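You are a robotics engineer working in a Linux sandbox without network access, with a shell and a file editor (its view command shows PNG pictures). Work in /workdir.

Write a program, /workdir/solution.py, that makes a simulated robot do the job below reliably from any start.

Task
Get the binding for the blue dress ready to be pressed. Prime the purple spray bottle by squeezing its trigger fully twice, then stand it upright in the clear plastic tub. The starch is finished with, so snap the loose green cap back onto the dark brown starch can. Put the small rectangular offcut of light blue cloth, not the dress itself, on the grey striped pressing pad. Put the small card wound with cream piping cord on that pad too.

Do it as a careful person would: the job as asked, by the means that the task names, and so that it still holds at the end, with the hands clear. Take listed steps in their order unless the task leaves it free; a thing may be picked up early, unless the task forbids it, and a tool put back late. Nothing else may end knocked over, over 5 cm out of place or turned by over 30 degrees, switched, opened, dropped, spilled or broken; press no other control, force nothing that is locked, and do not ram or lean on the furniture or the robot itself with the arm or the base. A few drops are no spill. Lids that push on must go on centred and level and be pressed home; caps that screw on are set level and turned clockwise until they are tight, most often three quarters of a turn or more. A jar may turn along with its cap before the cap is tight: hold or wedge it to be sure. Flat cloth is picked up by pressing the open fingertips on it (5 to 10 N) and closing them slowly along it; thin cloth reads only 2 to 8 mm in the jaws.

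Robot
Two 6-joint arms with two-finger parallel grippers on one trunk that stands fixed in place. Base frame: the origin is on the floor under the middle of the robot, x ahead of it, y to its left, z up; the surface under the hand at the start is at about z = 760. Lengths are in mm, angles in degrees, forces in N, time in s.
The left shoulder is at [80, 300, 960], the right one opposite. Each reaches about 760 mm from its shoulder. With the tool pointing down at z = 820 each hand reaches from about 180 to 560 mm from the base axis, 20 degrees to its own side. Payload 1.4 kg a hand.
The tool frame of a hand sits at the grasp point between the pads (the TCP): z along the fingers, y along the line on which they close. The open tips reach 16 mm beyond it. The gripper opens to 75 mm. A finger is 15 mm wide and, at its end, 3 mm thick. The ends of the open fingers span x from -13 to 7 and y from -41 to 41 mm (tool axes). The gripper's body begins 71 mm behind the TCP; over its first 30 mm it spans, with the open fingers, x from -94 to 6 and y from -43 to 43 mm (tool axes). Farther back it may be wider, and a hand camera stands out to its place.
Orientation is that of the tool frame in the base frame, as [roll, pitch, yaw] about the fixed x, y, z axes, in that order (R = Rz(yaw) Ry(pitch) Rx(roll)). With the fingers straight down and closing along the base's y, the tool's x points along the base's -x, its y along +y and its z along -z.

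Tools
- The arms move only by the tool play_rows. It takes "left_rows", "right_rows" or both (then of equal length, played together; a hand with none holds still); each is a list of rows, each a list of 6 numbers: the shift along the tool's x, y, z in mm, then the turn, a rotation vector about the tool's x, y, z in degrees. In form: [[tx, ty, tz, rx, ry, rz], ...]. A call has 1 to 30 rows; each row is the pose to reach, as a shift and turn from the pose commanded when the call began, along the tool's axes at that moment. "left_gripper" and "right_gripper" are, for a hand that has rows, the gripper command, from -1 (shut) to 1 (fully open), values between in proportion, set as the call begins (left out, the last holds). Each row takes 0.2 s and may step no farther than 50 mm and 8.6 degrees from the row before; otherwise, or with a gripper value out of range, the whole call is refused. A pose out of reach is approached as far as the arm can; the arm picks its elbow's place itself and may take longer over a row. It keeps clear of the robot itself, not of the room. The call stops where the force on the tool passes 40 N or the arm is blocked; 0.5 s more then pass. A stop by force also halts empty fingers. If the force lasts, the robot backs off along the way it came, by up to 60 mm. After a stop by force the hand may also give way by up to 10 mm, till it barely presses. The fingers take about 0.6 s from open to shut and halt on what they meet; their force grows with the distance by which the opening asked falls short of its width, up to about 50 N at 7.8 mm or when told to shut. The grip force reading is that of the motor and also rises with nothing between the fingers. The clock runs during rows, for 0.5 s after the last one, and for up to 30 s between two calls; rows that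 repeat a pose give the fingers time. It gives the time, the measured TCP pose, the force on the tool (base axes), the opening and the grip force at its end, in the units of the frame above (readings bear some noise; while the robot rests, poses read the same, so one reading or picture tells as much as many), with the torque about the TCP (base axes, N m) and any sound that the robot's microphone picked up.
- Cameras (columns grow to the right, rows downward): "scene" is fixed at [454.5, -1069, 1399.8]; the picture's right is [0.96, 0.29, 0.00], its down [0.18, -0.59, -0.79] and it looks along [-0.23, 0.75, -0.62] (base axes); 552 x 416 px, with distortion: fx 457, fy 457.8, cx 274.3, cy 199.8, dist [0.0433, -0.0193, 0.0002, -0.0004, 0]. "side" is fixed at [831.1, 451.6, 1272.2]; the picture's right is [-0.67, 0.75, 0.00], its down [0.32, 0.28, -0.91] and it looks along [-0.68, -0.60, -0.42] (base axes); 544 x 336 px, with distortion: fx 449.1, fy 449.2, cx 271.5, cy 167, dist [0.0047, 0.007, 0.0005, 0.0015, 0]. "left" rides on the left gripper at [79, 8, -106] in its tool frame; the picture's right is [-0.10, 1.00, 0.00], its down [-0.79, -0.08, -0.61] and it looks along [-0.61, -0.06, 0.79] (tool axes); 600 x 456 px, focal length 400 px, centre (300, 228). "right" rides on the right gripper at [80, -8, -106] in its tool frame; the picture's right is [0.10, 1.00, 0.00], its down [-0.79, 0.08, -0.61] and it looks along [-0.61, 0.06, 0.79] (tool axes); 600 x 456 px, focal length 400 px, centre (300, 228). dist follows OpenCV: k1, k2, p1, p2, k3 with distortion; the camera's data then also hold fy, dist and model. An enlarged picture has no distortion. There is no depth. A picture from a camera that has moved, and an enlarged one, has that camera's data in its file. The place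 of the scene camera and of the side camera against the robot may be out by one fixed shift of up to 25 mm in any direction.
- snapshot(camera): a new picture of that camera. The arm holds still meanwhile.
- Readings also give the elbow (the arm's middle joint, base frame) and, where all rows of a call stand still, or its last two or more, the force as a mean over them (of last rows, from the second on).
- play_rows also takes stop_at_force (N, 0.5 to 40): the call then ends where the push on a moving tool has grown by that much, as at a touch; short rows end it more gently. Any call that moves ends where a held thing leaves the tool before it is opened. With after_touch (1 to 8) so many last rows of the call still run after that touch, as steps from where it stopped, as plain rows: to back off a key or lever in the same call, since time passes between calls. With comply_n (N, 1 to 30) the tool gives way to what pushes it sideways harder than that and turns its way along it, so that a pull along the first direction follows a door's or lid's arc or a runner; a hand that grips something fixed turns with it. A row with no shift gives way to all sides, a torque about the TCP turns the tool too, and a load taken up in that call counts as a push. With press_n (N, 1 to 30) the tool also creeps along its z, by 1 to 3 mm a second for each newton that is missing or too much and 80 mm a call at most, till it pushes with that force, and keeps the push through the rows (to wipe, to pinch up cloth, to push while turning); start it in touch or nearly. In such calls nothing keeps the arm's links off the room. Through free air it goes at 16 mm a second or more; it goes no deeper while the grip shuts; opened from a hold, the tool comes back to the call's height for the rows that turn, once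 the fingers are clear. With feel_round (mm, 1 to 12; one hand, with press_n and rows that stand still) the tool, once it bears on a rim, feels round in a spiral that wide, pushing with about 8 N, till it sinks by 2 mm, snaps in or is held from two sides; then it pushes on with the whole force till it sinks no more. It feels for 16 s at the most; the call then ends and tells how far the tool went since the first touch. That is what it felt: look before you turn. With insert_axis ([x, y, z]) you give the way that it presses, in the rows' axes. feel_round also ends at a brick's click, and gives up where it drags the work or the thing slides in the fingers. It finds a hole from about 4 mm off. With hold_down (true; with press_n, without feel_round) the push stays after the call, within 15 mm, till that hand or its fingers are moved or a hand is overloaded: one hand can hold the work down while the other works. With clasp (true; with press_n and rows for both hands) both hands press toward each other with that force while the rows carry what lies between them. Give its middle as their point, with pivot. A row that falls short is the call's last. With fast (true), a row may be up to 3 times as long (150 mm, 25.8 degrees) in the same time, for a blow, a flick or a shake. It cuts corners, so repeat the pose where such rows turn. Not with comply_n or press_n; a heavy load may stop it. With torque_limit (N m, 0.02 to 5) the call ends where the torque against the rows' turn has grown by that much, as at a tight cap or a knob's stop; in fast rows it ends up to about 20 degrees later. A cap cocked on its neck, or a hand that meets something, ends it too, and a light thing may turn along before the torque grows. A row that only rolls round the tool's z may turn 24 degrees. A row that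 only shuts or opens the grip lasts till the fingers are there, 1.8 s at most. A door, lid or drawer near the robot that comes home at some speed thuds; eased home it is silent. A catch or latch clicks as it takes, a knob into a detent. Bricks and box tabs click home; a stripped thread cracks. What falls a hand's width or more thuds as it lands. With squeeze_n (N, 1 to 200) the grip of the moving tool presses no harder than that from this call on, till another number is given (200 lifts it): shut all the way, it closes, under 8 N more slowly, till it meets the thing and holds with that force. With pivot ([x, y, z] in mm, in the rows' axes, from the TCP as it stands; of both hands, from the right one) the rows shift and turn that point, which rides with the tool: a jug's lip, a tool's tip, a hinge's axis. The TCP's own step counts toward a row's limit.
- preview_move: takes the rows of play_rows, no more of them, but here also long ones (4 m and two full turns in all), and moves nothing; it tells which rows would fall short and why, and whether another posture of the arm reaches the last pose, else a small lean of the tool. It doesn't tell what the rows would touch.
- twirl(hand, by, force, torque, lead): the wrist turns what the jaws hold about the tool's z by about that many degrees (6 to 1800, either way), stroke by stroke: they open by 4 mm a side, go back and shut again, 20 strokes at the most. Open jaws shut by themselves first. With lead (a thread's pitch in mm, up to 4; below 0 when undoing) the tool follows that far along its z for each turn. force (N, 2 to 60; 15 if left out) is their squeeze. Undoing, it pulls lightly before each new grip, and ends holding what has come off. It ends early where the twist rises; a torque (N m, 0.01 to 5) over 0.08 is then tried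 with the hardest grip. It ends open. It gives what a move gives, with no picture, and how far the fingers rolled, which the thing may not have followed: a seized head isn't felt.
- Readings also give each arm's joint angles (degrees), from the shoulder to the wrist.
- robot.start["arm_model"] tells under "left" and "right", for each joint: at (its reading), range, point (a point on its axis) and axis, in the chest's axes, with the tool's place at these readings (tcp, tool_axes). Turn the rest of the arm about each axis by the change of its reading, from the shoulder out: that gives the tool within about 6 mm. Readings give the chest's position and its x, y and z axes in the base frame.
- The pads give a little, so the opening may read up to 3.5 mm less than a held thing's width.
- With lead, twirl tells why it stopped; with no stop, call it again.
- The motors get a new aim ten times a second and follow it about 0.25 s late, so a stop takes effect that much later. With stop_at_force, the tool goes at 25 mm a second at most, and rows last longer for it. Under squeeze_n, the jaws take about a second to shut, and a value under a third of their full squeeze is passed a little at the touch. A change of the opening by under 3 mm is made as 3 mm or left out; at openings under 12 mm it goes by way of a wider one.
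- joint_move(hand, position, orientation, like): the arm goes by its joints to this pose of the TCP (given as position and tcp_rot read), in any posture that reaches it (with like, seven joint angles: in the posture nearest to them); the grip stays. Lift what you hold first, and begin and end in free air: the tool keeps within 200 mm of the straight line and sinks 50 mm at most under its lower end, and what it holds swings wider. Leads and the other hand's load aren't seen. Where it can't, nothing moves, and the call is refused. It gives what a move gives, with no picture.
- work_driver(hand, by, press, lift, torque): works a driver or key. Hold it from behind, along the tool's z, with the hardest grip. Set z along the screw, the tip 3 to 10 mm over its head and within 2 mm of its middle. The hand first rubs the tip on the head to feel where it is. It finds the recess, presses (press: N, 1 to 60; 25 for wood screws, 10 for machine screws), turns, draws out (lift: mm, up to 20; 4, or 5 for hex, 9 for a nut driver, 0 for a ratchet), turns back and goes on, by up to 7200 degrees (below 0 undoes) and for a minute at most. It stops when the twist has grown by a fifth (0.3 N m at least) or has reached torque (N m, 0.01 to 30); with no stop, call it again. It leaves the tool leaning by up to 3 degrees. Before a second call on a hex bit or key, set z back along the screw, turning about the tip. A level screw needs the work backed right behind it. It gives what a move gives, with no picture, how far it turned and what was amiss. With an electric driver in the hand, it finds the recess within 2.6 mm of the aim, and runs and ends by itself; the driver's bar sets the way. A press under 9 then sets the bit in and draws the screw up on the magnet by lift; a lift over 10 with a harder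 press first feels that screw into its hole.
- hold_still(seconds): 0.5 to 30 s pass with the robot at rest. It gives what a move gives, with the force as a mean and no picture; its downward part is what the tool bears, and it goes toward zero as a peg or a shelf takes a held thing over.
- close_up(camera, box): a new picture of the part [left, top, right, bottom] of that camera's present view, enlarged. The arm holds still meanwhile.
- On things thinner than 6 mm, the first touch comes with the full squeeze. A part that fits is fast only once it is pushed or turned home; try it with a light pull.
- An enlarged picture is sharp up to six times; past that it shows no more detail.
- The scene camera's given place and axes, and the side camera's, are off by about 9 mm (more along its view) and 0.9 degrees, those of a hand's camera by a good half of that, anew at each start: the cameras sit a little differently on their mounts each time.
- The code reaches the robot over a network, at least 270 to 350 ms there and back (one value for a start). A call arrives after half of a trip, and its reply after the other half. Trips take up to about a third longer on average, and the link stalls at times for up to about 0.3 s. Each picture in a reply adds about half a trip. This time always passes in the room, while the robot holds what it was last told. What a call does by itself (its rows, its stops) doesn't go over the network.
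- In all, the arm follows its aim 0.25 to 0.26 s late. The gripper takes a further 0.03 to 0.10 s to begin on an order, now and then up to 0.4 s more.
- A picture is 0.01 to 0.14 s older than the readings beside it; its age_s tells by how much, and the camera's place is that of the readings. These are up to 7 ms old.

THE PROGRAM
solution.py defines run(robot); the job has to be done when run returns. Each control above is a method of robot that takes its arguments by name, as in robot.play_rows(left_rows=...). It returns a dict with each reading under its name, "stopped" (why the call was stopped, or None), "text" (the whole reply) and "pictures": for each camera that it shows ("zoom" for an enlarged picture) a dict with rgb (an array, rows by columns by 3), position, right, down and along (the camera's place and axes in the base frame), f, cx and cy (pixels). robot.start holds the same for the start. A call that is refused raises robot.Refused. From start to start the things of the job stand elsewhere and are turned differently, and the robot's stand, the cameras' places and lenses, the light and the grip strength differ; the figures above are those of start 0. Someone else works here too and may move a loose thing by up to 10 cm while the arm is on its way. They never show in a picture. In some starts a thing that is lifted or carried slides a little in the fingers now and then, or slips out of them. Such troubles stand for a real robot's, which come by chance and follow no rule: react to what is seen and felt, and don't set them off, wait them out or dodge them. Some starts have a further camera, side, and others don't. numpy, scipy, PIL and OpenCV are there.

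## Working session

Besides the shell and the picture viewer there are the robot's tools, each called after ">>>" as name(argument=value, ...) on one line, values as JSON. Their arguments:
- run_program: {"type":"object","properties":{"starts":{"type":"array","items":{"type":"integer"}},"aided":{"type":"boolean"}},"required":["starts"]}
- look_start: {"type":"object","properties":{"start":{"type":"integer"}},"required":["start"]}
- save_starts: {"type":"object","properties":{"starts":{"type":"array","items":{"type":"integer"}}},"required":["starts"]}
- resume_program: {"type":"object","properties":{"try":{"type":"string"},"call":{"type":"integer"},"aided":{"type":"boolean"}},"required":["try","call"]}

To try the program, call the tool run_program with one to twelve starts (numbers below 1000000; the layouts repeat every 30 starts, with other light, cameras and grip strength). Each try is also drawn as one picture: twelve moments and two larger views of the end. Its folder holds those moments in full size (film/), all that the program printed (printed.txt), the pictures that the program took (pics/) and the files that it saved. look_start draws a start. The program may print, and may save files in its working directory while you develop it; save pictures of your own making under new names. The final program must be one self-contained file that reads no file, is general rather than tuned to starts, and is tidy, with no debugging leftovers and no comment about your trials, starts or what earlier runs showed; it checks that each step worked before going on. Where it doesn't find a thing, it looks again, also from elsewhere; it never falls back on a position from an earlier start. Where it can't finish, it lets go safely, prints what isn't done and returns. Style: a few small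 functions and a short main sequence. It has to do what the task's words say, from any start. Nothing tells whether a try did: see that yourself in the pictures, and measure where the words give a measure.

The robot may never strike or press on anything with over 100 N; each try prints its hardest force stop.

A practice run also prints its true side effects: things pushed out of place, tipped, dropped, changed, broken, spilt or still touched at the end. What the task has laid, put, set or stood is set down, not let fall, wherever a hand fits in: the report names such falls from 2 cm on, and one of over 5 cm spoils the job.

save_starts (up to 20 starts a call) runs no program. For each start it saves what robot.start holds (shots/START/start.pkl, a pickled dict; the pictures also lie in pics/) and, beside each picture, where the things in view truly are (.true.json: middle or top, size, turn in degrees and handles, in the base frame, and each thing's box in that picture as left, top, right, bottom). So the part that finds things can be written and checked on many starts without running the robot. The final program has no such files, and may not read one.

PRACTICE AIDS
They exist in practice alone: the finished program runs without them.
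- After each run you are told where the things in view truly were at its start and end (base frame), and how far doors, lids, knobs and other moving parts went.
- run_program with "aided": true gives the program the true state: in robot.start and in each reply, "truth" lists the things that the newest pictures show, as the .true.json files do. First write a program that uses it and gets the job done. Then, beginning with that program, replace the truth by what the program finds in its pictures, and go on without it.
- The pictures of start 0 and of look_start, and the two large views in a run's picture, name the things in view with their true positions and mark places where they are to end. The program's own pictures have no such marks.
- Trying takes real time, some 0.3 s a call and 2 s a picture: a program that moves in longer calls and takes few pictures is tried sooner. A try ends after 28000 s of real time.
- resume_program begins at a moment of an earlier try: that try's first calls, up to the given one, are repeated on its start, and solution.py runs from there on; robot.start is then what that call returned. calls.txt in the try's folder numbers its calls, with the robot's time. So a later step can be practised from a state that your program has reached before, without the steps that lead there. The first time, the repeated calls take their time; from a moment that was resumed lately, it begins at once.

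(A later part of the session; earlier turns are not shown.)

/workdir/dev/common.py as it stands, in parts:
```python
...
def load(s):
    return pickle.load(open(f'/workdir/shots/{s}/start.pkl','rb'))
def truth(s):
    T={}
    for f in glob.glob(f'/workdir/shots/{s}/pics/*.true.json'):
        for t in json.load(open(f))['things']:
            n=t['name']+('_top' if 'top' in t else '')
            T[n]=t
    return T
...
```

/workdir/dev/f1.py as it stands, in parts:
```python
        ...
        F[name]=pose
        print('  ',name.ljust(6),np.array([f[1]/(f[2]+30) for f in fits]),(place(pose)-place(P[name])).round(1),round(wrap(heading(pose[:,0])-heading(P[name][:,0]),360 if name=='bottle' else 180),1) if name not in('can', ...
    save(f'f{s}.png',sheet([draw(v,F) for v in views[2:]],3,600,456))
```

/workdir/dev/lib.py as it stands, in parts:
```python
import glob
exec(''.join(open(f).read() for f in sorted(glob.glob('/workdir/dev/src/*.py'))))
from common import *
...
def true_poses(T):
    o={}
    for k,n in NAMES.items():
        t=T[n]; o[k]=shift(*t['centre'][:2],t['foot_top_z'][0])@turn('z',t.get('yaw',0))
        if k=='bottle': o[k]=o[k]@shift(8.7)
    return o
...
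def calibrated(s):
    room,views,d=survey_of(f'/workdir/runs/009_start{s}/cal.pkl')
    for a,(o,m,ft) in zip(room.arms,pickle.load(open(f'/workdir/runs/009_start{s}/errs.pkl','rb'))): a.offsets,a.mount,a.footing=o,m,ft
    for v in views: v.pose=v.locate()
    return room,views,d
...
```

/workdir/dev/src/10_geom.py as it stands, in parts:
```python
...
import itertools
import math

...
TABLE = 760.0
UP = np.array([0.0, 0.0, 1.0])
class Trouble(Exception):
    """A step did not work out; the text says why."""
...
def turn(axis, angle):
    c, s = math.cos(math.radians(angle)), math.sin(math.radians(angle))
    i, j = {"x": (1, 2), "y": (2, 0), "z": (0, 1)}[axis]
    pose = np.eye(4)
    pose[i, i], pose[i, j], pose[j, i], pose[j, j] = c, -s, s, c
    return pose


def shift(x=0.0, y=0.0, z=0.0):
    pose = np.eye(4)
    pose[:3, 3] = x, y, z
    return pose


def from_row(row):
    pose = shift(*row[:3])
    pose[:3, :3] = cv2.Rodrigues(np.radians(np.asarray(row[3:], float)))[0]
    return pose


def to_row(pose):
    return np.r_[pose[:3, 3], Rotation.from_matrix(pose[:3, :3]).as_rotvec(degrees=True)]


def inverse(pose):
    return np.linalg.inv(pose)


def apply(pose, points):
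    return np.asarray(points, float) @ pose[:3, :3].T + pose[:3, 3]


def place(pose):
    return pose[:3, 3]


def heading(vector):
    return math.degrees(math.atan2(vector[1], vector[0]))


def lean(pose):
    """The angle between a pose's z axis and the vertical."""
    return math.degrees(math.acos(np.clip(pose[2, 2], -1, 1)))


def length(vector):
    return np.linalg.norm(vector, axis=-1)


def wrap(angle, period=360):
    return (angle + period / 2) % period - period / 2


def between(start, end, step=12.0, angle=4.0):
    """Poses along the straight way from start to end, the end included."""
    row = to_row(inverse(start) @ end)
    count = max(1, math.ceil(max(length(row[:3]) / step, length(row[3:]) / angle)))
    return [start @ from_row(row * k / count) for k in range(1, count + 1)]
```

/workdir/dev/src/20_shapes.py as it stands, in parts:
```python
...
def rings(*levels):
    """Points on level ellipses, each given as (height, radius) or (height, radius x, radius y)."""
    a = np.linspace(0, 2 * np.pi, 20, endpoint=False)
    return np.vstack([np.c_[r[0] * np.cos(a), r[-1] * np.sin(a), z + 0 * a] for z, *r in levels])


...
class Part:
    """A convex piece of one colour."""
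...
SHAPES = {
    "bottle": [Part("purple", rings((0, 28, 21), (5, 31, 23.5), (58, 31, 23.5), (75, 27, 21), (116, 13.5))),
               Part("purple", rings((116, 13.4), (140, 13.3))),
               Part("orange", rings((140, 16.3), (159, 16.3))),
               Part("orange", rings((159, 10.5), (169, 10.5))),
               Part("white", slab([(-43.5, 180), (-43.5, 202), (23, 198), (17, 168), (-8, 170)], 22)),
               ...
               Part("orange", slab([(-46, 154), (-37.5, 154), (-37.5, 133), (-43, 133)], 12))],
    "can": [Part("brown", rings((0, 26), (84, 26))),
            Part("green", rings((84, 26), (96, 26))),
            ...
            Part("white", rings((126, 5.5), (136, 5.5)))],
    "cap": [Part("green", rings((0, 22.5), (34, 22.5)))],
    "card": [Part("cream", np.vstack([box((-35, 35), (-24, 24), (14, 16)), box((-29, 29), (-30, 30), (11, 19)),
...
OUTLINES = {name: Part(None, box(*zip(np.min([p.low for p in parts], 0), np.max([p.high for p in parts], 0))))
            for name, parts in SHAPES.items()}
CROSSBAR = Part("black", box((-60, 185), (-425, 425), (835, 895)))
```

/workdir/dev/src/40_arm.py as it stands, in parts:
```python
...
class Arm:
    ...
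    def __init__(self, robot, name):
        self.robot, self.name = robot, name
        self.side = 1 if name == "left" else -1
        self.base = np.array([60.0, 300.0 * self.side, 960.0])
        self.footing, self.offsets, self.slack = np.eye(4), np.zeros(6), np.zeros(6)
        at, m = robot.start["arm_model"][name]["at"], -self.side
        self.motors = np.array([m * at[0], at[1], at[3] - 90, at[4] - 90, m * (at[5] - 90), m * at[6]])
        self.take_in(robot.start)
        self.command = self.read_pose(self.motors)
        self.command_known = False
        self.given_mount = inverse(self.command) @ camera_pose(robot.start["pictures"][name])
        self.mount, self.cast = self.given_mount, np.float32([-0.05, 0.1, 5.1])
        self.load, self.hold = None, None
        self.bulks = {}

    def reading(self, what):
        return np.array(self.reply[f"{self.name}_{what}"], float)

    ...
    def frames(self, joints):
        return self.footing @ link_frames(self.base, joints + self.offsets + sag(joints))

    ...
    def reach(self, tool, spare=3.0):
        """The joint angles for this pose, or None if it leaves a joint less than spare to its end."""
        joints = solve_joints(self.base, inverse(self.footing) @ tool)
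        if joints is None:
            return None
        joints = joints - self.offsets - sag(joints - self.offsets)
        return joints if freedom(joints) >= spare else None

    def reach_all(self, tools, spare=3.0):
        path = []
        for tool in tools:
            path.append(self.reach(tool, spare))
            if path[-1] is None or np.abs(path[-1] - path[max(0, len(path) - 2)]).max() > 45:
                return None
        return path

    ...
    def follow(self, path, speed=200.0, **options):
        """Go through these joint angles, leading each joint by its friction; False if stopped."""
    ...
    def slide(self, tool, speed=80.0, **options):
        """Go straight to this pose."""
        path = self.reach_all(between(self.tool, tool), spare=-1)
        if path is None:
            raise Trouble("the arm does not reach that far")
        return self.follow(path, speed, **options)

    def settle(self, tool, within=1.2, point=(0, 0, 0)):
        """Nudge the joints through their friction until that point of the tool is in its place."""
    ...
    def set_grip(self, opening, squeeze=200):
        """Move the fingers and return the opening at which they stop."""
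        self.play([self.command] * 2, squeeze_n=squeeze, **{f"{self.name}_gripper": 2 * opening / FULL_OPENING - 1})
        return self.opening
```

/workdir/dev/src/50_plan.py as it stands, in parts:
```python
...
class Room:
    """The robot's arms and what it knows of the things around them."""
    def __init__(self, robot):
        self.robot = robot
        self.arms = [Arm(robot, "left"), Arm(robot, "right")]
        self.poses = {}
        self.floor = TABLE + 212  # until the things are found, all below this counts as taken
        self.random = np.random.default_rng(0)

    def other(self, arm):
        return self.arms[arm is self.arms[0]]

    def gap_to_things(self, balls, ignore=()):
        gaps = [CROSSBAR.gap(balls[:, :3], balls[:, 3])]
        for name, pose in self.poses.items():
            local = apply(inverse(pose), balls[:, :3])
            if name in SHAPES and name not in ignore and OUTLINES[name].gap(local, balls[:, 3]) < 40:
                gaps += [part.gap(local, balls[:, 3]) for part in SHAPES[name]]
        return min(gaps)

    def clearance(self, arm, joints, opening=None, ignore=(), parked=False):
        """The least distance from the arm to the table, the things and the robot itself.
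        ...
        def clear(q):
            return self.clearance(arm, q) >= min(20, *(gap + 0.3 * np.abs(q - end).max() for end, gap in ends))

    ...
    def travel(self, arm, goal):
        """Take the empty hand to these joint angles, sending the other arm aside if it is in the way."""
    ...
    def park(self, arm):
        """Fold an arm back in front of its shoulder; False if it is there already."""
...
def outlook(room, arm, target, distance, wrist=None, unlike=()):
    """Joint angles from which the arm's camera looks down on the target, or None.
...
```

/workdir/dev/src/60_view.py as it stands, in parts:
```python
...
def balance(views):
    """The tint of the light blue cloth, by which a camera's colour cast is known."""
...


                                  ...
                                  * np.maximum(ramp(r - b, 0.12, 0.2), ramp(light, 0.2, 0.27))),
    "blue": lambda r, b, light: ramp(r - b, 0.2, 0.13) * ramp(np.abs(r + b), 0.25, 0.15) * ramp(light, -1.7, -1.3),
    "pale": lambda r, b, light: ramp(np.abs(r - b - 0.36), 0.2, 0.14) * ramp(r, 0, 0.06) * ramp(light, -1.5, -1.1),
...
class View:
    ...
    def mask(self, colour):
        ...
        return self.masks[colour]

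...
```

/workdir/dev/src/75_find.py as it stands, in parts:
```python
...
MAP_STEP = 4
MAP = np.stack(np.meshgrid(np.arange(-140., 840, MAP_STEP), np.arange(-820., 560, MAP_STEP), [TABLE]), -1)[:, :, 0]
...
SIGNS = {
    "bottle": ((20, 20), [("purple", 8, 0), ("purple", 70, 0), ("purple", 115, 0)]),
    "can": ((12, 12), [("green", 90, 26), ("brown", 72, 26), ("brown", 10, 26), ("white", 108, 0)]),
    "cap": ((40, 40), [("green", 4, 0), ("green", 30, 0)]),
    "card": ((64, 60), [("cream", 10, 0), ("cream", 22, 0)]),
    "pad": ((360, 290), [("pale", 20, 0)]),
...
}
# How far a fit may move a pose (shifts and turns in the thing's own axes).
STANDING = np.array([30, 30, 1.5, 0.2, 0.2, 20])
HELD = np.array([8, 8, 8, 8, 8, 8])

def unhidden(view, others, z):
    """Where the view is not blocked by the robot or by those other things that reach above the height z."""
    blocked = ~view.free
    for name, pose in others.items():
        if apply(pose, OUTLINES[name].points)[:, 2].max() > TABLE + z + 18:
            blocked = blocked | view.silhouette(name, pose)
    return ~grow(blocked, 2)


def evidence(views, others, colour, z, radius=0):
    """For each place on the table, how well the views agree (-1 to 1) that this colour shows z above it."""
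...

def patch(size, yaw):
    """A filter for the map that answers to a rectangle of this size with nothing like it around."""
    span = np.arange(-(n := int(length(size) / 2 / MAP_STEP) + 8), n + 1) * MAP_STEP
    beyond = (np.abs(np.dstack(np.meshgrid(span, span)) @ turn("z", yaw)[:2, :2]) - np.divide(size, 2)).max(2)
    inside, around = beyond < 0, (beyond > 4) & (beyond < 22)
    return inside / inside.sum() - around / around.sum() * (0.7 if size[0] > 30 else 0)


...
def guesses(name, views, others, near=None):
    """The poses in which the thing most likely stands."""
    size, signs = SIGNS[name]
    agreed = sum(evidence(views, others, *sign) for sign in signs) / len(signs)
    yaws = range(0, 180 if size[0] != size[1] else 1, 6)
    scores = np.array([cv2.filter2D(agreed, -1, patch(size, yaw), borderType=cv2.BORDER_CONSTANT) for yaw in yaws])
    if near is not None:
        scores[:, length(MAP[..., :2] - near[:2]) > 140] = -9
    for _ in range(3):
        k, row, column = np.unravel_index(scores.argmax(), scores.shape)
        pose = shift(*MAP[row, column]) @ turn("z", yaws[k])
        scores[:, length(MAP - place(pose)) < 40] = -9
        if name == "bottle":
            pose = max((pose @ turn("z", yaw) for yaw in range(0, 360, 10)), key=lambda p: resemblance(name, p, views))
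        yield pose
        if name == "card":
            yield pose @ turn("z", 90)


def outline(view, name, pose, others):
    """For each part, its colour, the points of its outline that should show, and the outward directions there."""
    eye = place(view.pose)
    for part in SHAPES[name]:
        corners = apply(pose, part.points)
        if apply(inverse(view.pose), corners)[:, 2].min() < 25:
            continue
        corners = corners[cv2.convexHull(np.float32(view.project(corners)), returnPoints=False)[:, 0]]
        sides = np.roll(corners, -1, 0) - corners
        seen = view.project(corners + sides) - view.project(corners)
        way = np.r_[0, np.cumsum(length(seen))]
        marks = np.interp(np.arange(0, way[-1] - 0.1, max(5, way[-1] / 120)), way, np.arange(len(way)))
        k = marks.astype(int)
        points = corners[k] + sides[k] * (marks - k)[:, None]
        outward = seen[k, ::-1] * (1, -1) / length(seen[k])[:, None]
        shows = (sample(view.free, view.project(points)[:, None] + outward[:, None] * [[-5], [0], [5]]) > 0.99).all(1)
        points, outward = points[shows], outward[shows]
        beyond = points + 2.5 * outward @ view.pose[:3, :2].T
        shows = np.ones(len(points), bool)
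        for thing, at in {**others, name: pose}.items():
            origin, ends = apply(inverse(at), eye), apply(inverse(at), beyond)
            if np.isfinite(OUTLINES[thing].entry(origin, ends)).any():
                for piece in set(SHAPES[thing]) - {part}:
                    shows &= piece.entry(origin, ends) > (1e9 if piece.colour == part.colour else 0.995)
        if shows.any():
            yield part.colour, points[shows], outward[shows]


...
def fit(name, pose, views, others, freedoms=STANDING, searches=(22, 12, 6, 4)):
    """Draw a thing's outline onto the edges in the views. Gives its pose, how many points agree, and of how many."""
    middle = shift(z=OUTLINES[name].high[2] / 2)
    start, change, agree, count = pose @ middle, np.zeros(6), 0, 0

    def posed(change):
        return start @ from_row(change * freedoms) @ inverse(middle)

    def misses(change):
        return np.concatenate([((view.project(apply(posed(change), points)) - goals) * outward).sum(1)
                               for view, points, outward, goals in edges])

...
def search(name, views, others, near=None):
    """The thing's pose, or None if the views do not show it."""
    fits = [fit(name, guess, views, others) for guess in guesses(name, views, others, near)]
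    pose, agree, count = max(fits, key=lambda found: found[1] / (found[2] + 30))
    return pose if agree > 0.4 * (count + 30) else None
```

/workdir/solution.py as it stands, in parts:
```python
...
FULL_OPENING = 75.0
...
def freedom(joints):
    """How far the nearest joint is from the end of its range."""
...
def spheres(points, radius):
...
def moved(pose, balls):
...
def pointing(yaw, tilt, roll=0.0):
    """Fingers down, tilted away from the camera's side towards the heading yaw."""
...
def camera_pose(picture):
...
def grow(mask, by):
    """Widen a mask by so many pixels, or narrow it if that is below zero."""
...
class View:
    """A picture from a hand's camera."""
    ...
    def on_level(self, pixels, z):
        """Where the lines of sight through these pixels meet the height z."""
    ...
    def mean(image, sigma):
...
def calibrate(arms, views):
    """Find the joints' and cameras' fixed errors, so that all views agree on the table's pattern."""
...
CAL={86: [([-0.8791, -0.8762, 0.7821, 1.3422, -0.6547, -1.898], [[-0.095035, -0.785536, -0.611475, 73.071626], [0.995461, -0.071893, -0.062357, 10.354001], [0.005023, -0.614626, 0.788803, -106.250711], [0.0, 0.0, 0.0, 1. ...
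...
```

View /workdir/view/s.png

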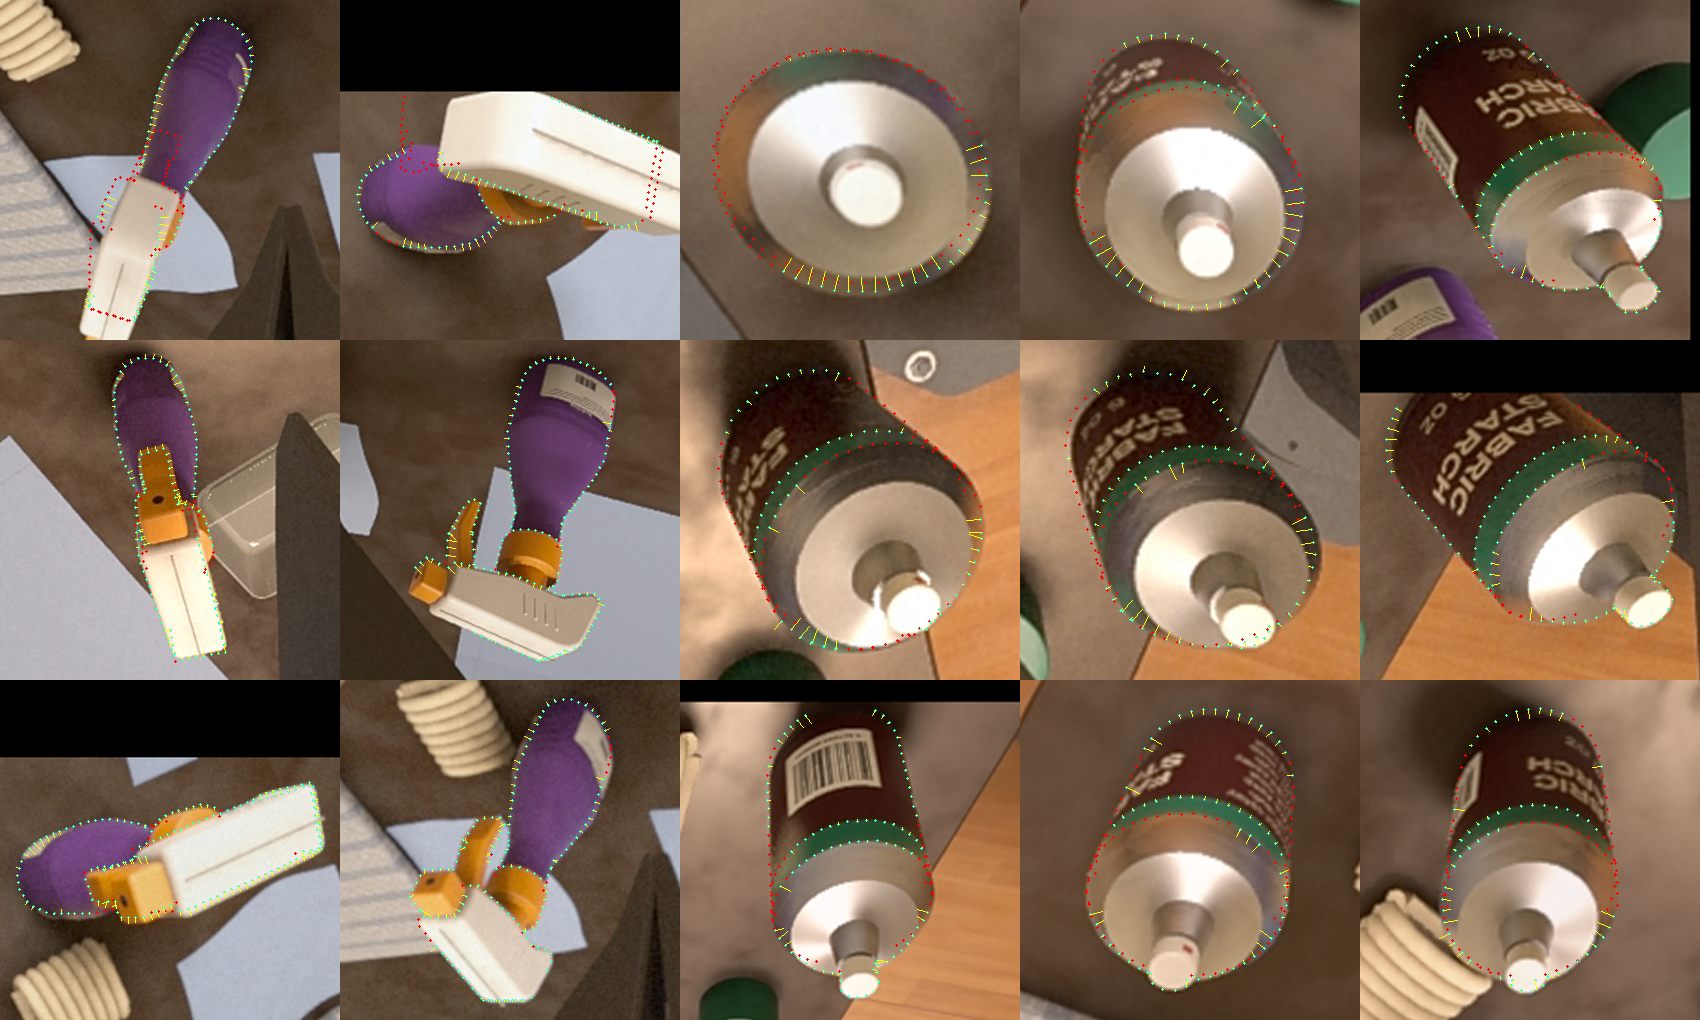

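```bash
cd /workdir/dev && python - <<'E'
s=open('src/60_view.py').read()
s=s.replace('''    "blue": lambda''','''    "bright": lambda r, b, light: 2 * light.clip(-1.2, 0.4),
    "blue": lambda''')
open('src/60_view.py','w').write(s)
s=open('src/75_find.py').read()
s=s.replace('''        if name == "card":
            yield pose @ turn("z", 90)''','''        if name in MISTAKEN_TURNS:
            yield pose @ turn("z", MISTAKEN_TURNS[name])''')
s=s.replace("# How far a fit",'MISTAKEN_TURNS = {"bottle": 180, "card": 90, "pad": 90}\n# How far a fit')
s=s.replace("if apply(inverse(view.pose), corners)[:, 2].min() < 25:","if part.colour is None or apply(inverse(view.pose), corners)[:, 2].min() < 25:")
open('src/75_find.py','w').write(s)
E
cat > f3.py <<'E'
from lib import *
S=[]
for s in (9,0,27,13,20,24,33,36):
    room,views,d=calibrated(s); F={}
    for name in ('bottle','can'): F[name]=max([fit(name,g,views,F) for g in guesses(name,views,F)],key=lambda f:f[1]/(f[2]+30))[0]
    S.append(([v for v in views if list(outline(v,'can',F['can'],{}))],F))
def ev(p):
    z0,z1,z2,r2,z3,z4,r4,R=p
    SHAPES['can']=[Part("brown", rings((0, R), (z0, R))),Part("green", rings((z0, R), (z1, R))),Part(None, rings((z1, R), (z2-.5, r2-.5))),Part("bright", rings((z2, r2), (z2+5, 7))),Part(None, rings((z2+5, 7), (z3, 5))),Part("bright", rings((z3, r4), (z4, r4)))]
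    r=np.array([fit('can',F['can'],v,{'bottle':F['bottle']},STANDING*[1,1,.2,1,1,1],searches=(6,4))[1:] for v,F in S]); return r[:,0].sum(),r[:,0]/r[:,1]
p=np.array([84,96,110,20.5,127,136,5.5,26.])
for it in range(2):
  for k,st in enumerate([1,1,1,.4,2,1,.4,.3]):
    xs=np.arange(-2,3)*st; ys=[ev(p+x*np.eye(8)[k])[0] for x in xs]; a=np.polyfit(xs,ys,2); p[k]+=np.clip(-a[1]/2/a[0],xs[0],xs[-1]) if a[0]<0 else 0
  print(p,ev(p))
E
python f3.py
```

```text
[ 82.19  96.87 108.86  20.43 126.06 136.88   5.59  25.44] (np.int64(4052), array([0.45, 0.55, 0.53, 0.53, 0.54, 0.6 , 0.44, 0.55]))
[ 80.35  96.87 107.79  20.53 124.81 136.23   5.5   25.45] (np.int64(4066), array([0.46, 0.54, 0.54, 0.53, 0.54, 0.6 , 0.45, 0.54]))
```

```bash
cd /workdir/dev && python - <<'E'
s=open('src/20_shapes.py').read()
i=s.index('    "can": ['); j=s.index('    "cap": [')
s=s[:i]+'''    "can": [Part("brown", rings((0, 25.7), (82, 25.7))),
            Part("green", rings((82, 25.7), (96.5, 25.7))),
            Part(None, rings((96.5, 25.7), (107.5, 20))),
            Part("bright", rings((108, 20.5), (113, 7))),
            Part(None, rings((113, 7), (125, 5))),
            Part("bright", rings((125, 5.5), (136, 5.5)))],
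'''+s[j:]
s=s.replace("CROSSBAR = ",'ROUND = ("can", "cap")\nCROSSBAR = ').replace('Part("black"','Part(None')
open('src/20_shapes.py','w').write(s)
s=open('src/75_find.py').read()
s=s.replace("# How far a fit",'# The share of its outline that has to lie on edges for a thing to count as seen.\nCONVINCING = {"bottle": 0.42, "can": 0.25, "cap": 0.45, "card": 0.45, "pad": 0.3, "tub": 0.5}\n# How far a fit')
s=s.replace('''    start, change, agree''','''    freedoms = freedoms * (1, 1, 1, 1, 1, name not in ROUND)
    start, change, agree''')
s=s.replace('''    for _ in range(3):
        k, row''','''    if name == "tub" and "pad" in others:
        scores[:, inset(others["pad"], MAP) > 0] = -9
    for _ in range(3):
        k, row''')
s=s.replace('''def unhidden''','''def inset(pad, points):
    """How far inside the pad's edges these points lie."""
    return (OUTLINES["pad"].high - np.abs(apply(inverse(pad), points)))[..., :2].min(-1)


def unhidden''')
s=s.replace("    return pose if agree > 0.4 * (count + 30) else None\n",'''    return pose if agree > CONVINCING[name] * (count + 20) else None


def search_offcut(views, others):
    """Points that cover the offcut: the light blue patch that is small and seen all round. None if there is none."""
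    on_pad = inset(others["pad"], MAP) > 0
    blue = np.where(on_pad, *(evidence(views, others, "blue", z) for z in (PAD_HEIGHT + 2, 2)))
    count, labels = cv2.connectedComponents(np.uint8(grow(grow(blue > 0.2, -1), 1)))
    patches = [labels == k for k in range(1, count) if 2500 < (labels == k).sum() * MAP_STEP ** 2 < 24000]
    patches = [patch for patch in patches if (blue[grow(patch, 3) & ~grow(patch, 1)] < -0.2).mean() > 0.8]
    return (MAP + on_pad[..., None] * PAD_HEIGHT * UP)[max(patches, key=np.sum)] if patches else None
''').replace("def patch(","def stencil(").replace("patch(size, yaw)","stencil(size, yaw)")
open('src/75_find.py','w').write(s)
s=open('src/20_shapes.py').read().replace('ROUND = ','PAD_HEIGHT, TUB_FLOOR, CAP_SEAT = 21.0, 4.0, 105.0\nROUND = '); open('src/20_shapes.py','w').write(s)
s=open('src/50_plan.py').read()
s=s.replace("self.poses = {}\n","self.poses, self.offcut = {}, None\n")
s=s.replace('''    def gap_to_things''','''    def besides(self, name):
        return {thing: pose for thing, pose in self.poses.items() if thing != name}

    def gap_to_things''')
s=s.replace("if name in SHAPES and name not in","if name not in")
open('src/50_plan.py','w').write(s)
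E
cat > src/78_look.py <<'E'
# ---------------------------------------------------------------- looking

def view_of(room, arm, target, distance=330, wrist=None, unlike=()):
    """Move the arm's camera over the target; a list with the view from there, empty if there is no such place."""
    joints = outlook(room, arm, target, distance, wrist, [place(view.pose) for view in unlike])
    if joints is None:
        return []
    if arm.opening > 5 and room.clearance(arm, arm.joints, 0) > 15:
        arm.set_grip(0, 10)
    try:
        room.travel(arm, joints)
    except Trouble:
        return []
    return [View(room, arm)]


def spot(room, name, views, near=None):
    """Search the views for a thing and note where it is; False if they do not show it."""
    if name == "offcut":
        found = search_offcut(views, room.poses)
        room.offcut = room.offcut if found is None else found
    else:
        found = search(name, views, room.besides(name), near)
        room.poses.update({} if found is None else {name: found})
    return found is not None


def whereabouts(room, name):
    return room.offcut.mean(0) if name == "offcut" else apply(room.poses[name], OUTLINES[name].points.mean(0))


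def look_closer(room, target, views=(), count=2):
    """New views of the target, by the nearest free hand that can get one."""
    new = []
    for arm in sorted(room.arms, key=lambda arm: length(target - arm.base)):
        while arm.load is None and len(new) < count and (view := view_of(room, arm, target, unlike=[*views, *new])):
            new += view
    return new


def locate(room, name, around=None):
    """Look for a thing where it was last, then in wider and wider circles."""
    around = whereabouts(room, name) if around is None else around
    floor, views = room.floor, []
    room.floor = max(floor, TABLE + (OUTLINES[name].high[2] if name in OUTLINES else 0))
    try:
        for radius, angle in [(0, 0), (0, 0), *itertools.product((150, 300), (90, 270, 0, 180))]:
            target = around + apply(turn("z", heading(around) + angle), (radius, 0, 0))
            views += look_closer(room, target, views, 1 if radius else 2)
            if views and spot(room, name, views):
                return
    finally:
        room.floor = floor
    raise Trouble(f"the {name} was not found")


def middle_of_work(views):
    """Roughly where the purple bottle stands, or straight ahead if no view shows it."""
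    found = [view.on_level(np.argwhere(grow((view.mask("purple") > 0.5) & view.free, -4))[:, ::-1], TABLE + 60)
             for view in views]
    found = np.vstack(found)
    found = found[length(found[:, :2]) < 700]
    return turn("z", np.clip(heading(np.median(found, axis=0)), -40, 10) if len(found) > 50 else 0)


def survey(room):
    """Look the table over with both hands, learn the arms' errors from that, and find every thing."""
    views = [View(room, arm, room.robot.start["pictures"][arm.name]) for arm in room.arms]
    tours = ([(25, -20, -50), (15, 20, 50), (-15, 20, -40), (-25, 0, 0), (-5, -20, 40), (5, 0, 0)],
             [(10, 20, 50), (0, -20, -50), (-30, -20, 40), (-42, 0, 0), (-20, 20, -40), (-10, 0, 0)])
    for arm, tour in zip(room.arms, tours):
        for angle, *wrist in tour:
            target = apply(middle_of_work(views) @ turn("z", angle), (470, 0, TABLE))
            views += view_of(room, arm, target, 400, wrist)
        arm.cast = balance([view for view in views if view.arm is arm])
    for view in views:
        view.masks.clear()
    calibrate(room.arms, views)
    middle = apply(middle_of_work(views), (470, 0, TABLE))
    for name in (*SIGNS, "offcut"):
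        if not spot(room, name, views):
            locate(room, name, middle)
    room.floor = TABLE


def glance(room, arm, name):
    """Look from where the hand is and bring the thing's place up to date; False if it is no longer there."""
    view = View(room, arm)
    if name == "offcut":
        blue = evidence([view], room.poses, "blue", np.median(room.offcut[:, 2]) - TABLE + 2)
        away = cdist(MAP[blue != 0][:, :2], room.offcut[:, :2]).min(1)
        agree = (blue[blue != 0] > 0) == (away < 3)
        return (away < 3).sum() > 60 and agree[away < 30].mean() > 0.85
    pose, agree, count = fit(name, room.poses[name], [view], room.besides(name))
    if agree < CONVINCING[name] * (count + 10) or length(place(pose) - place(room.poses[name])) > 12:
        return False
    room.poses[name] = pose
    return True


E
cat > src/80_handle.py <<'E'
# ---------------------------------------------------------------- taking, carrying and setting down

STANDOFF = 65.0
# The tool's pose in the thing's frame, the opening to come in with, the thing's width there, the squeeze, a cost.
Grasp = namedtuple("Grasp", "tool opening width squeeze cost")


def backed_off(tool, by=STANDOFF):
    return tool @ shift(z=-by)


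def strain(room, arm, tool, opening, ignore, lift=0.0):
    """The cost of reaching in to this pose: low where the joints and the hand have room, else infinite."""
    path = arm.reach_all([backed_off(tool), backed_off(tool, STANDOFF / 2), tool, shift(z=lift) @ tool])
    if path is None:
        return math.inf
    gap = min(room.clearance(arm, joints, opening, (*ignore, "table"), parked=True) for joints in path)
    spare = min(freedom(joints) for joints in path)
    return math.inf if gap < 5 else 150 / min(gap, 30) + 60 / min(spare, 25)


def plan_move(room, name, grasps, goals, lift, onto=()):
    """The arm, the grasp and the goal with which the thing is moved most easily. Goals are (pose, cost)."""
    options = [(grasp.cost + strain(room, arm, room.poses[name] @ grasp.tool, grasp.opening, [name], lift), arm, grasp)
               for arm in room.arms for grasp in grasps]
    least, plan = math.inf, None
    for cost, arm, grasp in sorted(options, key=lambda option: option[0]):
        for goal, extra in goals:
            if cost + extra + 7.4 < least:
                total = cost + extra + strain(room, arm, goal @ grasp.tool, grasp.opening, [name, *onto], lift)
                if total < least:
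                    least, plan = total, (arm, grasp, goal)
    if plan is None:
        raise Trouble(f"no hand can move the {name} from where it is")
    return plan


def reach_for(room, name, planner):
    """Bring an open hand round the thing, looking on the way whether it is still there. Gives the plan."""
    for _ in range(4):
        plan = planner()
        arm, grasp = plan[:2]
        room.travel(arm, arm.reach(backed_off(room.poses[name] @ grasp.tool)))
        arm.set_grip(grasp.opening)
        if glance(room, arm, name):
            tool = room.poses[name] @ grasp.tool
            arm.slide(backed_off(tool, 45))
            if arm.slide(tool, 40, stop_at_force=14) and glance(room, arm, name):
                arm.settle(room.poses[name] @ grasp.tool)
                return plan
            arm.slide(backed_off(tool))
        locate(room, name)
    raise Trouble(f"the hand did not get round the {name}")


def let_go(room, arm, opening=FULL_OPENING):
    """Open the fingers and draw the hand back."""
    if arm.load:
        room.poses[arm.load], arm.load = arm.tool @ arm.hold, None
    arm.set_grip(opening)
    for by in (STANDOFF, STANDOFF / 2):
        if arm.reach(backed_off(arm.tool, by), spare=0) is not None:
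            return arm.slide(backed_off(arm.tool, by), 60)


def pick_up(room, name, planner):
    """Close a hand on the thing. Gives the plan."""
    plan = reach_for(room, name, planner)
    arm, grasp = plan[:2]
    if abs(arm.set_grip(0, grasp.squeeze) - grasp.width) > 6:
        let_go(room, arm, grasp.opening)
        raise Trouble(f"the fingers missed the {name}")
    arm.load, arm.hold, arm.held_at = name, inverse(grasp.tool), arm.opening
    return plan


def check_hold(room, arm, look=True):
    """Make sure that the load is still in the fingers, and see how it sits there."""
    name = arm.load
    room.poses[name] = arm.tool @ arm.hold
    if arm.opening < arm.held_at / 2:
        arm.load = None
        raise Trouble(f"the {name} slipped out of the fingers")
    if look:
        pose, agree, count = fit(name, room.poses[name], [View(room, arm)], room.besides(name), HELD, (40, 22, 12, 6, 4))
        if agree > 0.3 * (count + 10):
            room.poses[name], arm.hold = pose, inverse(arm.tool) @ pose


def carrying_route(room, arm, goal):
    """A low and clear path in joint angles that takes the load to this pose, or None."""
    name, start = arm.load, arm.tool @ arm.hold
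    skin = spheres(np.vstack([(p.points + np.roll(p.points, k, 0)) / 2 for p in SHAPES[name] for k in (0, 20)]), 0)
    twist = to_row(inverse(start) @ goal)[3:]

    def stop(share, twist, offset=0):
        pose = start @ from_row(np.r_[0, 0, 0, share * twist])
        pose[:3, 3] += share * (place(goal) - place(start)) + offset
        return pose

    def gap(pose, joints):
        return min(room.gap_to_things(moved(pose, skin), [name]), room.clearance(arm, joints, ignore=["table"]))

    def way(k):
        rise = 18 + k / 3
        around = twist * (1 - 360 / length(twist)) if k % 2 and length(twist) > 110 else twist
        aside = room.random.normal(0, k / 4, (3, 3)).clip(-120, 120) * (1, 1, 0) * (k % 3 > 0)
        tops = [stop(s, around, o) for s, o in zip((0, 0.5, 1), aside * [[0.3], [1], [0.3]])]
        for top, share in zip(tops, (room.random.uniform(), 1, room.random.uniform())):
            top[2, 3] = max(top[2, 3], start[2, 3] + 18 + share * (rise - 18))
        return [start, shift(z=18) @ start, *tops, goal]

    ends = [(place(pose), gap(pose, arm.reach(pose @ inverse(arm.hold), spare=-99)) - 2) for pose in (start, goal)]
    for stops in map(way, range(600)):
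        poses = [pose for a, b in zip(stops, stops[1:]) for pose in between(a, b)]
        path = arm.reach_all([pose @ inverse(arm.hold) for pose in poses], spare=1)
        if path and all(gap(poses[k], path[k]) >= min(16, *(g + 0.1 * length(place(poses[k]) - end) for end, g in ends))
                        for k in room.random.permutation(len(path))):
            return path
    return None


def carry(room, arm, goal):
    """Take the load to this pose and see how it sits in the fingers there."""
    if arm.reach(goal @ inverse(arm.hold), spare=1) is None:
        raise Trouble(f"the {arm.load} sits badly in the fingers")
    room.park(room.other(arm))
    path = carrying_route(room, arm, goal)
    if path is None:
        raise Trouble(f"there is no clear way for the {arm.load}")
    arrived = arm.follow(path, 90)
    check_hold(room, arm)
    if not arrived:
        raise Trouble(f"the arm was stopped while it carried the {arm.load}")


def set_down(room, arm, goal, opening):
    """Lower the load from straight above until it stands in this pose, and let go."""
    hover = shift(z=max(8.0, (arm.tool @ arm.hold)[2, 3] - goal[2, 3])) @ goal @ inverse(arm.hold)
    arm.slide(hover, 40)
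    arm.settle(hover, 2, place(arm.hold))
    arm.slide(shift(z=-4) @ goal @ inverse(arm.hold), 40)
    check_hold(room, arm, look=False)
    if apply(arm.tool @ arm.hold, OUTLINES[arm.load].points)[:, 2].min() > goal[2, 3] + 12:
        arm.slide(hover, 40)
        raise Trouble(f"the {arm.load} came down on something else")
    let_go(room, arm, opening)


E
sed -i 's/^import math$/import math\nfrom collections import namedtuple/' src/10_geom.py
sed -i 's/self.load, self.hold = None, None/self.load, self.hold, self.held_at = None, None, 0.0/' src/40_arm.py
cat > src/90_bottle.py <<'E'
# ---------------------------------------------------------------- the spray bottle

HEAD_GRASPS = [Grasp(shift(0, 0, 186) @ pointing(yaw, tilt), 55, 22, 40, abs(tilt) / 30)
               for yaw in (0, 180) for tilt in range(-60, 71, 10)]
# One finger on the trigger and one behind the collar, coming in from above and from the side.
TRIGGER_GRASPS = [Grasp(shift(-15, 0, 142) @ pointing(yaw, tilt) @ shift(-7), FULL_OPENING, 52, 35, abs(tilt + 55) / 10)
                  for yaw in (90, -90) for tilt in (-45, -55, -65)]


def plan_squeeze(room, pose):
    """The arm and the grasp for the trigger of a bottle in this pose, and their cost."""
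    plans = [(arm, grasp, grasp.cost + strain(room, arm, pose @ grasp.tool, grasp.opening, ["bottle"]))
             for arm in room.arms for grasp in TRIGGER_GRASPS]
    return min(plans, key=lambda plan: plan[2])


def turn_bottle(room):
    """Set the bottle down nearby, turned so that a hand gets at its trigger."""
    here, tub = place(room.poses["bottle"]), place(room.poses["tub"])
    goals = []
    for share, yaw in itertools.product((0, 0.15, 0.3), range(0, 360, 15)):
        pose = shift(*(here + share * (tub - here))[:2], TABLE) @ turn("z", yaw)
        if share == 0 or room.gap_to_things(spheres(place(pose) + 25 * UP, 32), ["bottle"]) > 25:
            goals.append((pose, plan_squeeze(room, pose)[2] + 10 * share))
    arm, grasp, goal = pick_up(room, "bottle", lambda: plan_move(room, "bottle", HEAD_GRASPS, goals, 20))
    carry(room, arm, shift(z=18) @ goal)
    set_down(room, arm, goal, grasp.opening)
    if not glance(room, arm, "bottle"):
        locate(room, "bottle")


def prime_bottle(room):
    def planner():
        if plan_squeeze(room, room.poses["bottle"])[2] > 16:
            turn_bottle(room)
        plan = plan_squeeze(room, room.poses["bottle"])
        if math.isinf(plan[2]):
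            raise Trouble("no hand gets at the trigger")
        return plan

    arm, grasp, _ = reach_for(room, "bottle", planner)
    while room.squeezes < 2:
        room.squeezes += (full := abs(arm.set_grip(0, grasp.squeeze) - grasp.width) < 3)
        arm.set_grip(FULL_OPENING, 20)
        if not (glance(room, arm, "bottle") and full):
            break
        arm.settle(room.poses["bottle"] @ grasp.tool)
    let_go(room, arm)
    if room.squeezes < 2:
        raise Trouble("the trigger did not go all the way")


def stow_bottle(room):
    def planner():
        goals = [(room.poses["tub"] @ shift(z=TUB_FLOOR) @ turn("z", yaw), abs(wrap(yaw, 180)) / 20)
                 for yaw in range(0, 360, 15)]
        return plan_move(room, "bottle", HEAD_GRASPS, goals, 68)

    locate(room, "tub")
    arm, grasp, goal = pick_up(room, "bottle", planner)
    carry(room, arm, shift(z=66) @ goal)
    set_down(room, arm, goal, grasp.opening)


E
cat > x_dbg.py <<'E'
import pickle,traceback,time,functools
np.set_printoptions(precision=1,suppress=True,linewidth=190)
LOG=[];VIEWS=[];ROOM=[];TRUE={}
def say(*a): print(f"{max(x.reply['clock'] for x in ROOM[0].arms):.0f}" if ROOM else '',*a,file=open('log.txt','a'))
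def pp(P): return f"{place(P)} y{heading(P[:,0]):.0f} l{lean(P):.1f}"
def note(r):
    for t in r.get('truth',[]):
        if 'centre' in t: TRUE[t['name']]=t
def zoom(room,X,half=130):
    p=room.robot.start['pictures']['scene']; s=apply(inverse(camera_pose(p)),X); u=np.array([p['cx'],p['cy']])+p['f']*s[:2]/s[2]; h=p['f']*half/s[2]
    note(room.robot.close_up(camera='scene',box=[int(v) for v in np.clip(np.r_[u-h,u+h],0,[551,415]*2)]))
def hook(owner,name,after):
    f=owner[name] if isinstance(owner,dict) else getattr(owner,name)
    @functools.wraps(f)
    def g(*a,**k):
        try: r=f(*a,**k)
        except Trouble as e:
            if not hasattr(e,'said'): e.said=1; say('TROUBLE in',name,e)
            raise
        after(r,*a,**k); return r
    owner.__setitem__(name,g) if isinstance(owner,dict) else setattr(owner,name,g)
G=globals()
def _play(r,self,commands,**o):
    LOG.append(dict(hand=self.name,cmd=self.command,known=self.command_known,q=self.motors,tool=self.tool,o=o,r={k:v for k,v in self.reply.items() if k!='truth'}))
    if not r: say('  stop',self.name,self.reply['stopped'][:110])
    for l in self.reply['text'].split('\n'):
        if 'sound' in l: say('  ',l[:120])
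hook(Arm,'play',_play); hook(Room,'__init__',lambda r,self,robot:ROOM.append(self))
hook(View,'__init__',lambda r,self,room,arm,picture=None:VIEWS.append(dict(hand=arm.name,pose=self.pose,joints=self.joints,tool=arm.tool,cast=arm.cast,free=np.packbits(self.free),png=cv2.imencode('.png',self.rgb)[1],poses=dict(room.poses),offcut=room.offcut,load=arm.load,hold=arm.hold,opening=arm.opening)))
LAST={}
hook(G,'fit',lambda r,*a,**k:LAST.update(fit=r))
hook(G,'glance',lambda r,room,arm,name:say(f'v{len(VIEWS)-1} glance',arm.name,name,bool(r),*((pp(LAST['fit'][0]),LAST['fit'][1:]) if name!='offcut' else ())))
hook(G,'spot',lambda r,room,name,views,*a:say(f'v{len(VIEWS)-1} spot',name,len(views),r,'' if not r else pp(room.poses[name]) if name!='offcut' else f'{room.offcut.mean(0)} {len(room.offcut)*16}'))
hook(G,'check_hold',lambda r,room,arm,look=True:say(f'v{len(VIEWS)-1} hold',arm.load,arm.opening,place(arm.hold),pp(room.poses[arm.load]),LAST['fit'][1:] if look else ''))
hook(G,'plan_move',lambda r,room,name,*a,**k:say('plan',name,r[0].name,'tilt',round(180-lean(r[2]@r[1].tool)),r[0].reach(room.poses[name]@r[1].tool).round(),pp(r[2])))
hook(Arm,'set_grip',lambda r,self,opening,squeeze=200:(opening==0 and r>1) and say('  grip',r,self.reading('grip_force')))
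for n in ('carry','set_down','reach_for','pick_up','locate'): hook(G,n,lambda *a,**k:None)
_survey=survey
def survey(room):
    c=CAL.get(round(float(room.robot.start['pictures']['scene']['position'][0]),1))
    if c:
        for a,e in zip(room.arms,c['arms']): a.offsets,a.mount,a.footing,a.cast=map(np.array,e)
        room.poses={k:np.array(p) for k,p in c['poses'].items()}; room.offcut=np.array(c['offcut']); room.floor=TABLE
    else:
        _survey(room)
        pickle.dump({round(float(room.robot.start['pictures']['scene']['position'][0]),1):dict(arms=[[x.round(6).tolist() for x in (a.offsets,a.mount,a.footing,a.cast)] for a in room.arms],poses={k:p.round(6).tolist() for k,p in room.poses.items()},offcut=room.offcut.tolist())},open('survey.pkl','wb'))
_run=G.get('run')
def run(robot):
    note(robot.start)
    try:
        if 'trial' in G: room=Room(robot); survey(room); trial(room)
        else: _run(robot)
    except Exception: say(traceback.format_exc()[-700:])
    say('end; cpu',round(time.process_time())); pickle.dump(LOG,open('log.pkl','wb')); pickle.dump(VIEWS,open('views.pkl','wb'))
E
cat > mk.py <<'E'
import sys,glob,pickle,numpy as np
src=''.join(open(f).read() for f in sorted(glob.glob('/workdir/dev/src/*.py')))
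args=[a for a in sys.argv[1:] if a!='cache']
if args:
    C={}
    if 'cache' in sys.argv:
        for f in sorted(glob.glob('/workdir/runs/*/survey.pkl')): C.update(pickle.load(open(f,'rb')))
    src+='\nCAL='+repr(C)+'\n'+''.join(open('/workdir/dev/'+f).read() for f in args)
open('/workdir/solution.py','w').write(src.rstrip()+'\n'); compile(src,'s','exec')
E
cat > x_t.py <<'E'
def trial(room):
    prime_bottle(room); stow_bottle(room); zoom(room,place(room.poses['tub'])+80*UP,160)
E
python mk.py x_dbg.py x_t.py; cat t5.py | head -40
```

```text
from common import load,truth
import glob,time
exec(''.join(open(f).read() for f in sorted(glob.glob('src/*.py')))+open('x_survey.py').read())
np.set_printoptions(precision=1,suppress=True,linewidth=170)
class Fake:
    Refused=KeyError
    def __init__(s,n): s.start=load(n); s.start['truth']=list(truth(n).values()); s.r=dict(s.start); s.n=0
    def pose(s,h):
        p=shift(*s.r[h+'_position']); p[:3,:3]=Rotation.from_euler('xyz',s.r[h+'_tcp_rot'],degrees=True).as_matrix(); return p
    def joint_move(s,hand,position,orientation,like): s.r=dict(s.r); s.r['clock']+=1; s.r[hand+'_position']=position; s.r[hand+'_tcp_rot']=orientation; return s.r
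    def play_rows(s,**k):
        h='left' if 'left_rows' in k else 'right'; s.n+=len(k[h+'_rows']); p=s.pose(h)@from_row(k[h+'_rows'][-1])
        if h+'_gripper' in k: s.r[h+'_grip_width']=(k[h+'_gripper']+1)*37.5
        return s.joint_move(h,place(p),Rotation.from_matrix(p[:3,:3]).as_euler('xyz',degrees=True),0)
    def snapshot(s,camera):
        print(camera,place(s.pose(camera)),solve_joints(np.array([60,300 if camera=='left' else -300,960]),s.pose(camera)),s.n,round(time.process_time(),1)); return {'pictures':{camera:None}}
if __name__=='__main__':
  for n in (0,9):
    R=Fake(n); room=Room(R); print(place(room.arms[0].read_pose(PARKED)),room.clearance(room.arms[0],PARKED)); run(R)
```

```bash
cd /workdir/dev && sed -i 's/self.poses, self.offcut = {}, None/self.poses, self.offcut, self.squeezes = {}, None, 0/' src/50_plan.py && cat > fake.py <<'E'
import glob,time,sys,traceback
exec(open('/workdir/dev/lib.py').read())
np.set_printoptions(precision=0)
class Fake:
    Refused=KeyError
    def __init__(s,n): s.start=load(n); s.r=dict(s.start); s.r['stopped']=None; s.n=0
    def pose(s,h):
        p=shift(*s.r[h+'_position']); p[:3,:3]=Rotation.from_euler('xyz',s.r[h+'_tcp_rot'],degrees=True).as_matrix(); return p
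    def joint_move(s,hand,position,orientation,like): s.r=dict(s.r); s.r['clock']+=1; s.r[hand+'_position']=position; s.r[hand+'_tcp_rot']=orientation; return s.r
    def play_rows(s,**k):
        h='left' if 'left_rows' in k else 'right'; s.n+=len(k[h+'_rows']); p=s.pose(h)@from_row(k[h+'_rows'][-1])
        if h+'_gripper' in k: s.r[h+'_grip_width']=max((k[h+'_gripper']+1)*37.5,W[0] if k.get('squeeze_n')!=10 else 0)
        return s.joint_move(h,place(p),Rotation.from_matrix(p[:3,:3]).as_euler('xyz',degrees=True),0)
W=[0]; OUT=[]
def glance(room,arm,name): return True
def View(room,arm): return namedtuple('V','pose')(arm.tool@arm.mount)
def spot(room,name,views,near=None): return True
def check_hold(room,arm,look=True): room.poses[arm.load]=arm.tool@arm.hold
_rf=reach_for
def reach_for(room,name,planner):
    p=_rf(room,name,planner); W[0]=p[1].width; a=p[0]; OUT.append(f"{name[:3]}{a.name[0].upper()}{180-lean(a.tool):.0f}/g{room.clearance(a,a.joints,None,(name,'table')):.0f}/f{freedom(a.joints):.0f}"); return p
_cr=carrying_route
def carrying_route(room,arm,goal):
    p=_cr(room,arm,goal)
    if p: OUT.append(f"h{max((arm.frames(q)[-1]@arm.hold)[2,3] for q in p)-760:.0f}")
    return p
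def setup(n):
    room=Room(Fake(n)); T=truth(n); room.poses=true_poses(T); room.floor=TABLE; c=np.array(T['blue offcut']['corners'],float)
    room.offcut=MAP[np.array([[cv2.pointPolygonTest(np.float32(c[:,:2]),tuple(p[:2]),False)>0 for p in r] for r in MAP])]; return room
if __name__=='__main__':
  for n in eval(sys.argv[1]):
    room=setup(n); OUT.clear(); t=time.time()
    for step in sys.argv[2:]:
        try: globals()[step](room)
        except Trouble as e:
            OUT.append('!!'+str(e))
            for a in room.arms: a.load=None
    print(n,*OUT,f'{time.time()-t:.0f}s',flush=True)
E
cat > pf.sh <<'E'
export OMP_NUM_THREADS=1 OPENBLAS_NUM_THREADS=1
python fake.py "range(0,15)" "$@" > /tmp/a.txt 2>&1 & python fake.py "range(15,30)" "$@" > /tmp/b.txt 2>&1; wait; cat /tmp/a.txt /tmp/b.txt
E
bash pf.sh prime_bottle stow_bottle
```

```text
0 botR45/g40/f31 botR41/g40/f47 h70 1s
1 botL55/g40/f33 botL31/g40/f50 h70 1s
2 botR50/g35/f56 h20 botL55/g40/f13 botL40/g40/f54 h70 1s
3 botL31/g40/f37 h25 botL46/g40/f25 botL31/g40/f49 h70 1s
4 botL31/g40/f47 h25 botL55/g40/f29 botL30/g40/f46 h70 2s
5 botR40/g40/f37 h21 botR56/g40/f16 botL41/g-4/f43 h70 1s
6 botR40/g40/f48 h21 botR56/g36/f17 botR60/g40/f61 h70 1s
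7 botL55/g40/f10 botL31/g40/f43 h70 1s
8 botL31/g40/f42 h24 botL56/g32/f22 botL31/g40/f48 h70 1s
9 botL30/g40/f41 h21 botL56/g40/f14 botL40/g40/f55 h70 2s
10 botL31/g40/f50 h25 botL56/g40/f21 botL31/g40/f47 h70 2s
11 botR60/g40/f31 h21 botL55/g40/f19 botL40/g40/f56 h70 2s
12 botL31/g40/f48 h25 botL55/g40/f23 botL30/g40/f45 h70 1s
13 botL50/g40/f39 h21 botL55/g37/f16 botL40/g40/f43 h70 2s
14 botL55/g40/f21 botL31/g40/f43 h70 1s
15 botL55/g40/f33 botL31/g40/f49 h70 1s
16 botL55/g40/f33 botL31/g40/f48 h70 1s
17 botL31/g40/f48 h25 botL55/g40/f33 botL31/g40/f48 h70 2s
18 botR71/g36/f62 h24 botL55/g40/f21 botL40/g40/f55 h70 2s
19 botL55/g40/f31 botL31/g40/f42 h70 1s
20 botL41/g40/f36 h26 botL56/g40/f20 botL31/g40/f43 h70 2s
21 botL41/g40/f40 h26 botL55/g40/f13 botL31/g40/f42 h70 2s
22 botL31/g40/f47 h25 botL55/g40/f33 botL31/g40/f49 h70 2s
23 botR50/g40/f39 h21 botL55/g40/f14 botL31/g40/f42 h70 2s
24 botL31/g40/f44 h25 botL55/g40/f20 botL30/g40/f43 h70 2s
25 botL60/g40/f29 h26 botR46/g39/f15 botL40/g40/f46 h70 2s
26 botL40/g25/f47 h21 botL56/g40/f14 botL40/g40/f47 h70 2s
27 botL55/g40/f16 botL40/g40/f47 h70 1s
28 botL31/g40/f48 h25 botL56/g40/f27 botL31/g40/f46 h70 1s
29 botR45/g40/f23 botL50/g40/f38 h70 1s
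```

```bash
cd /workdir/dev && python - <<'E'
s=open('src/80_handle.py').read()
s=s.replace("        room.travel(arm, arm.reach(backed_off(room.poses[name]","        room.park(room.other(arm))\n        room.travel(arm, arm.reach(backed_off(room.poses[name]")
open('src/80_handle.py','w').write(s)
E
python mk.py x_dbg.py x_t.py
```

```text
(no output)
```

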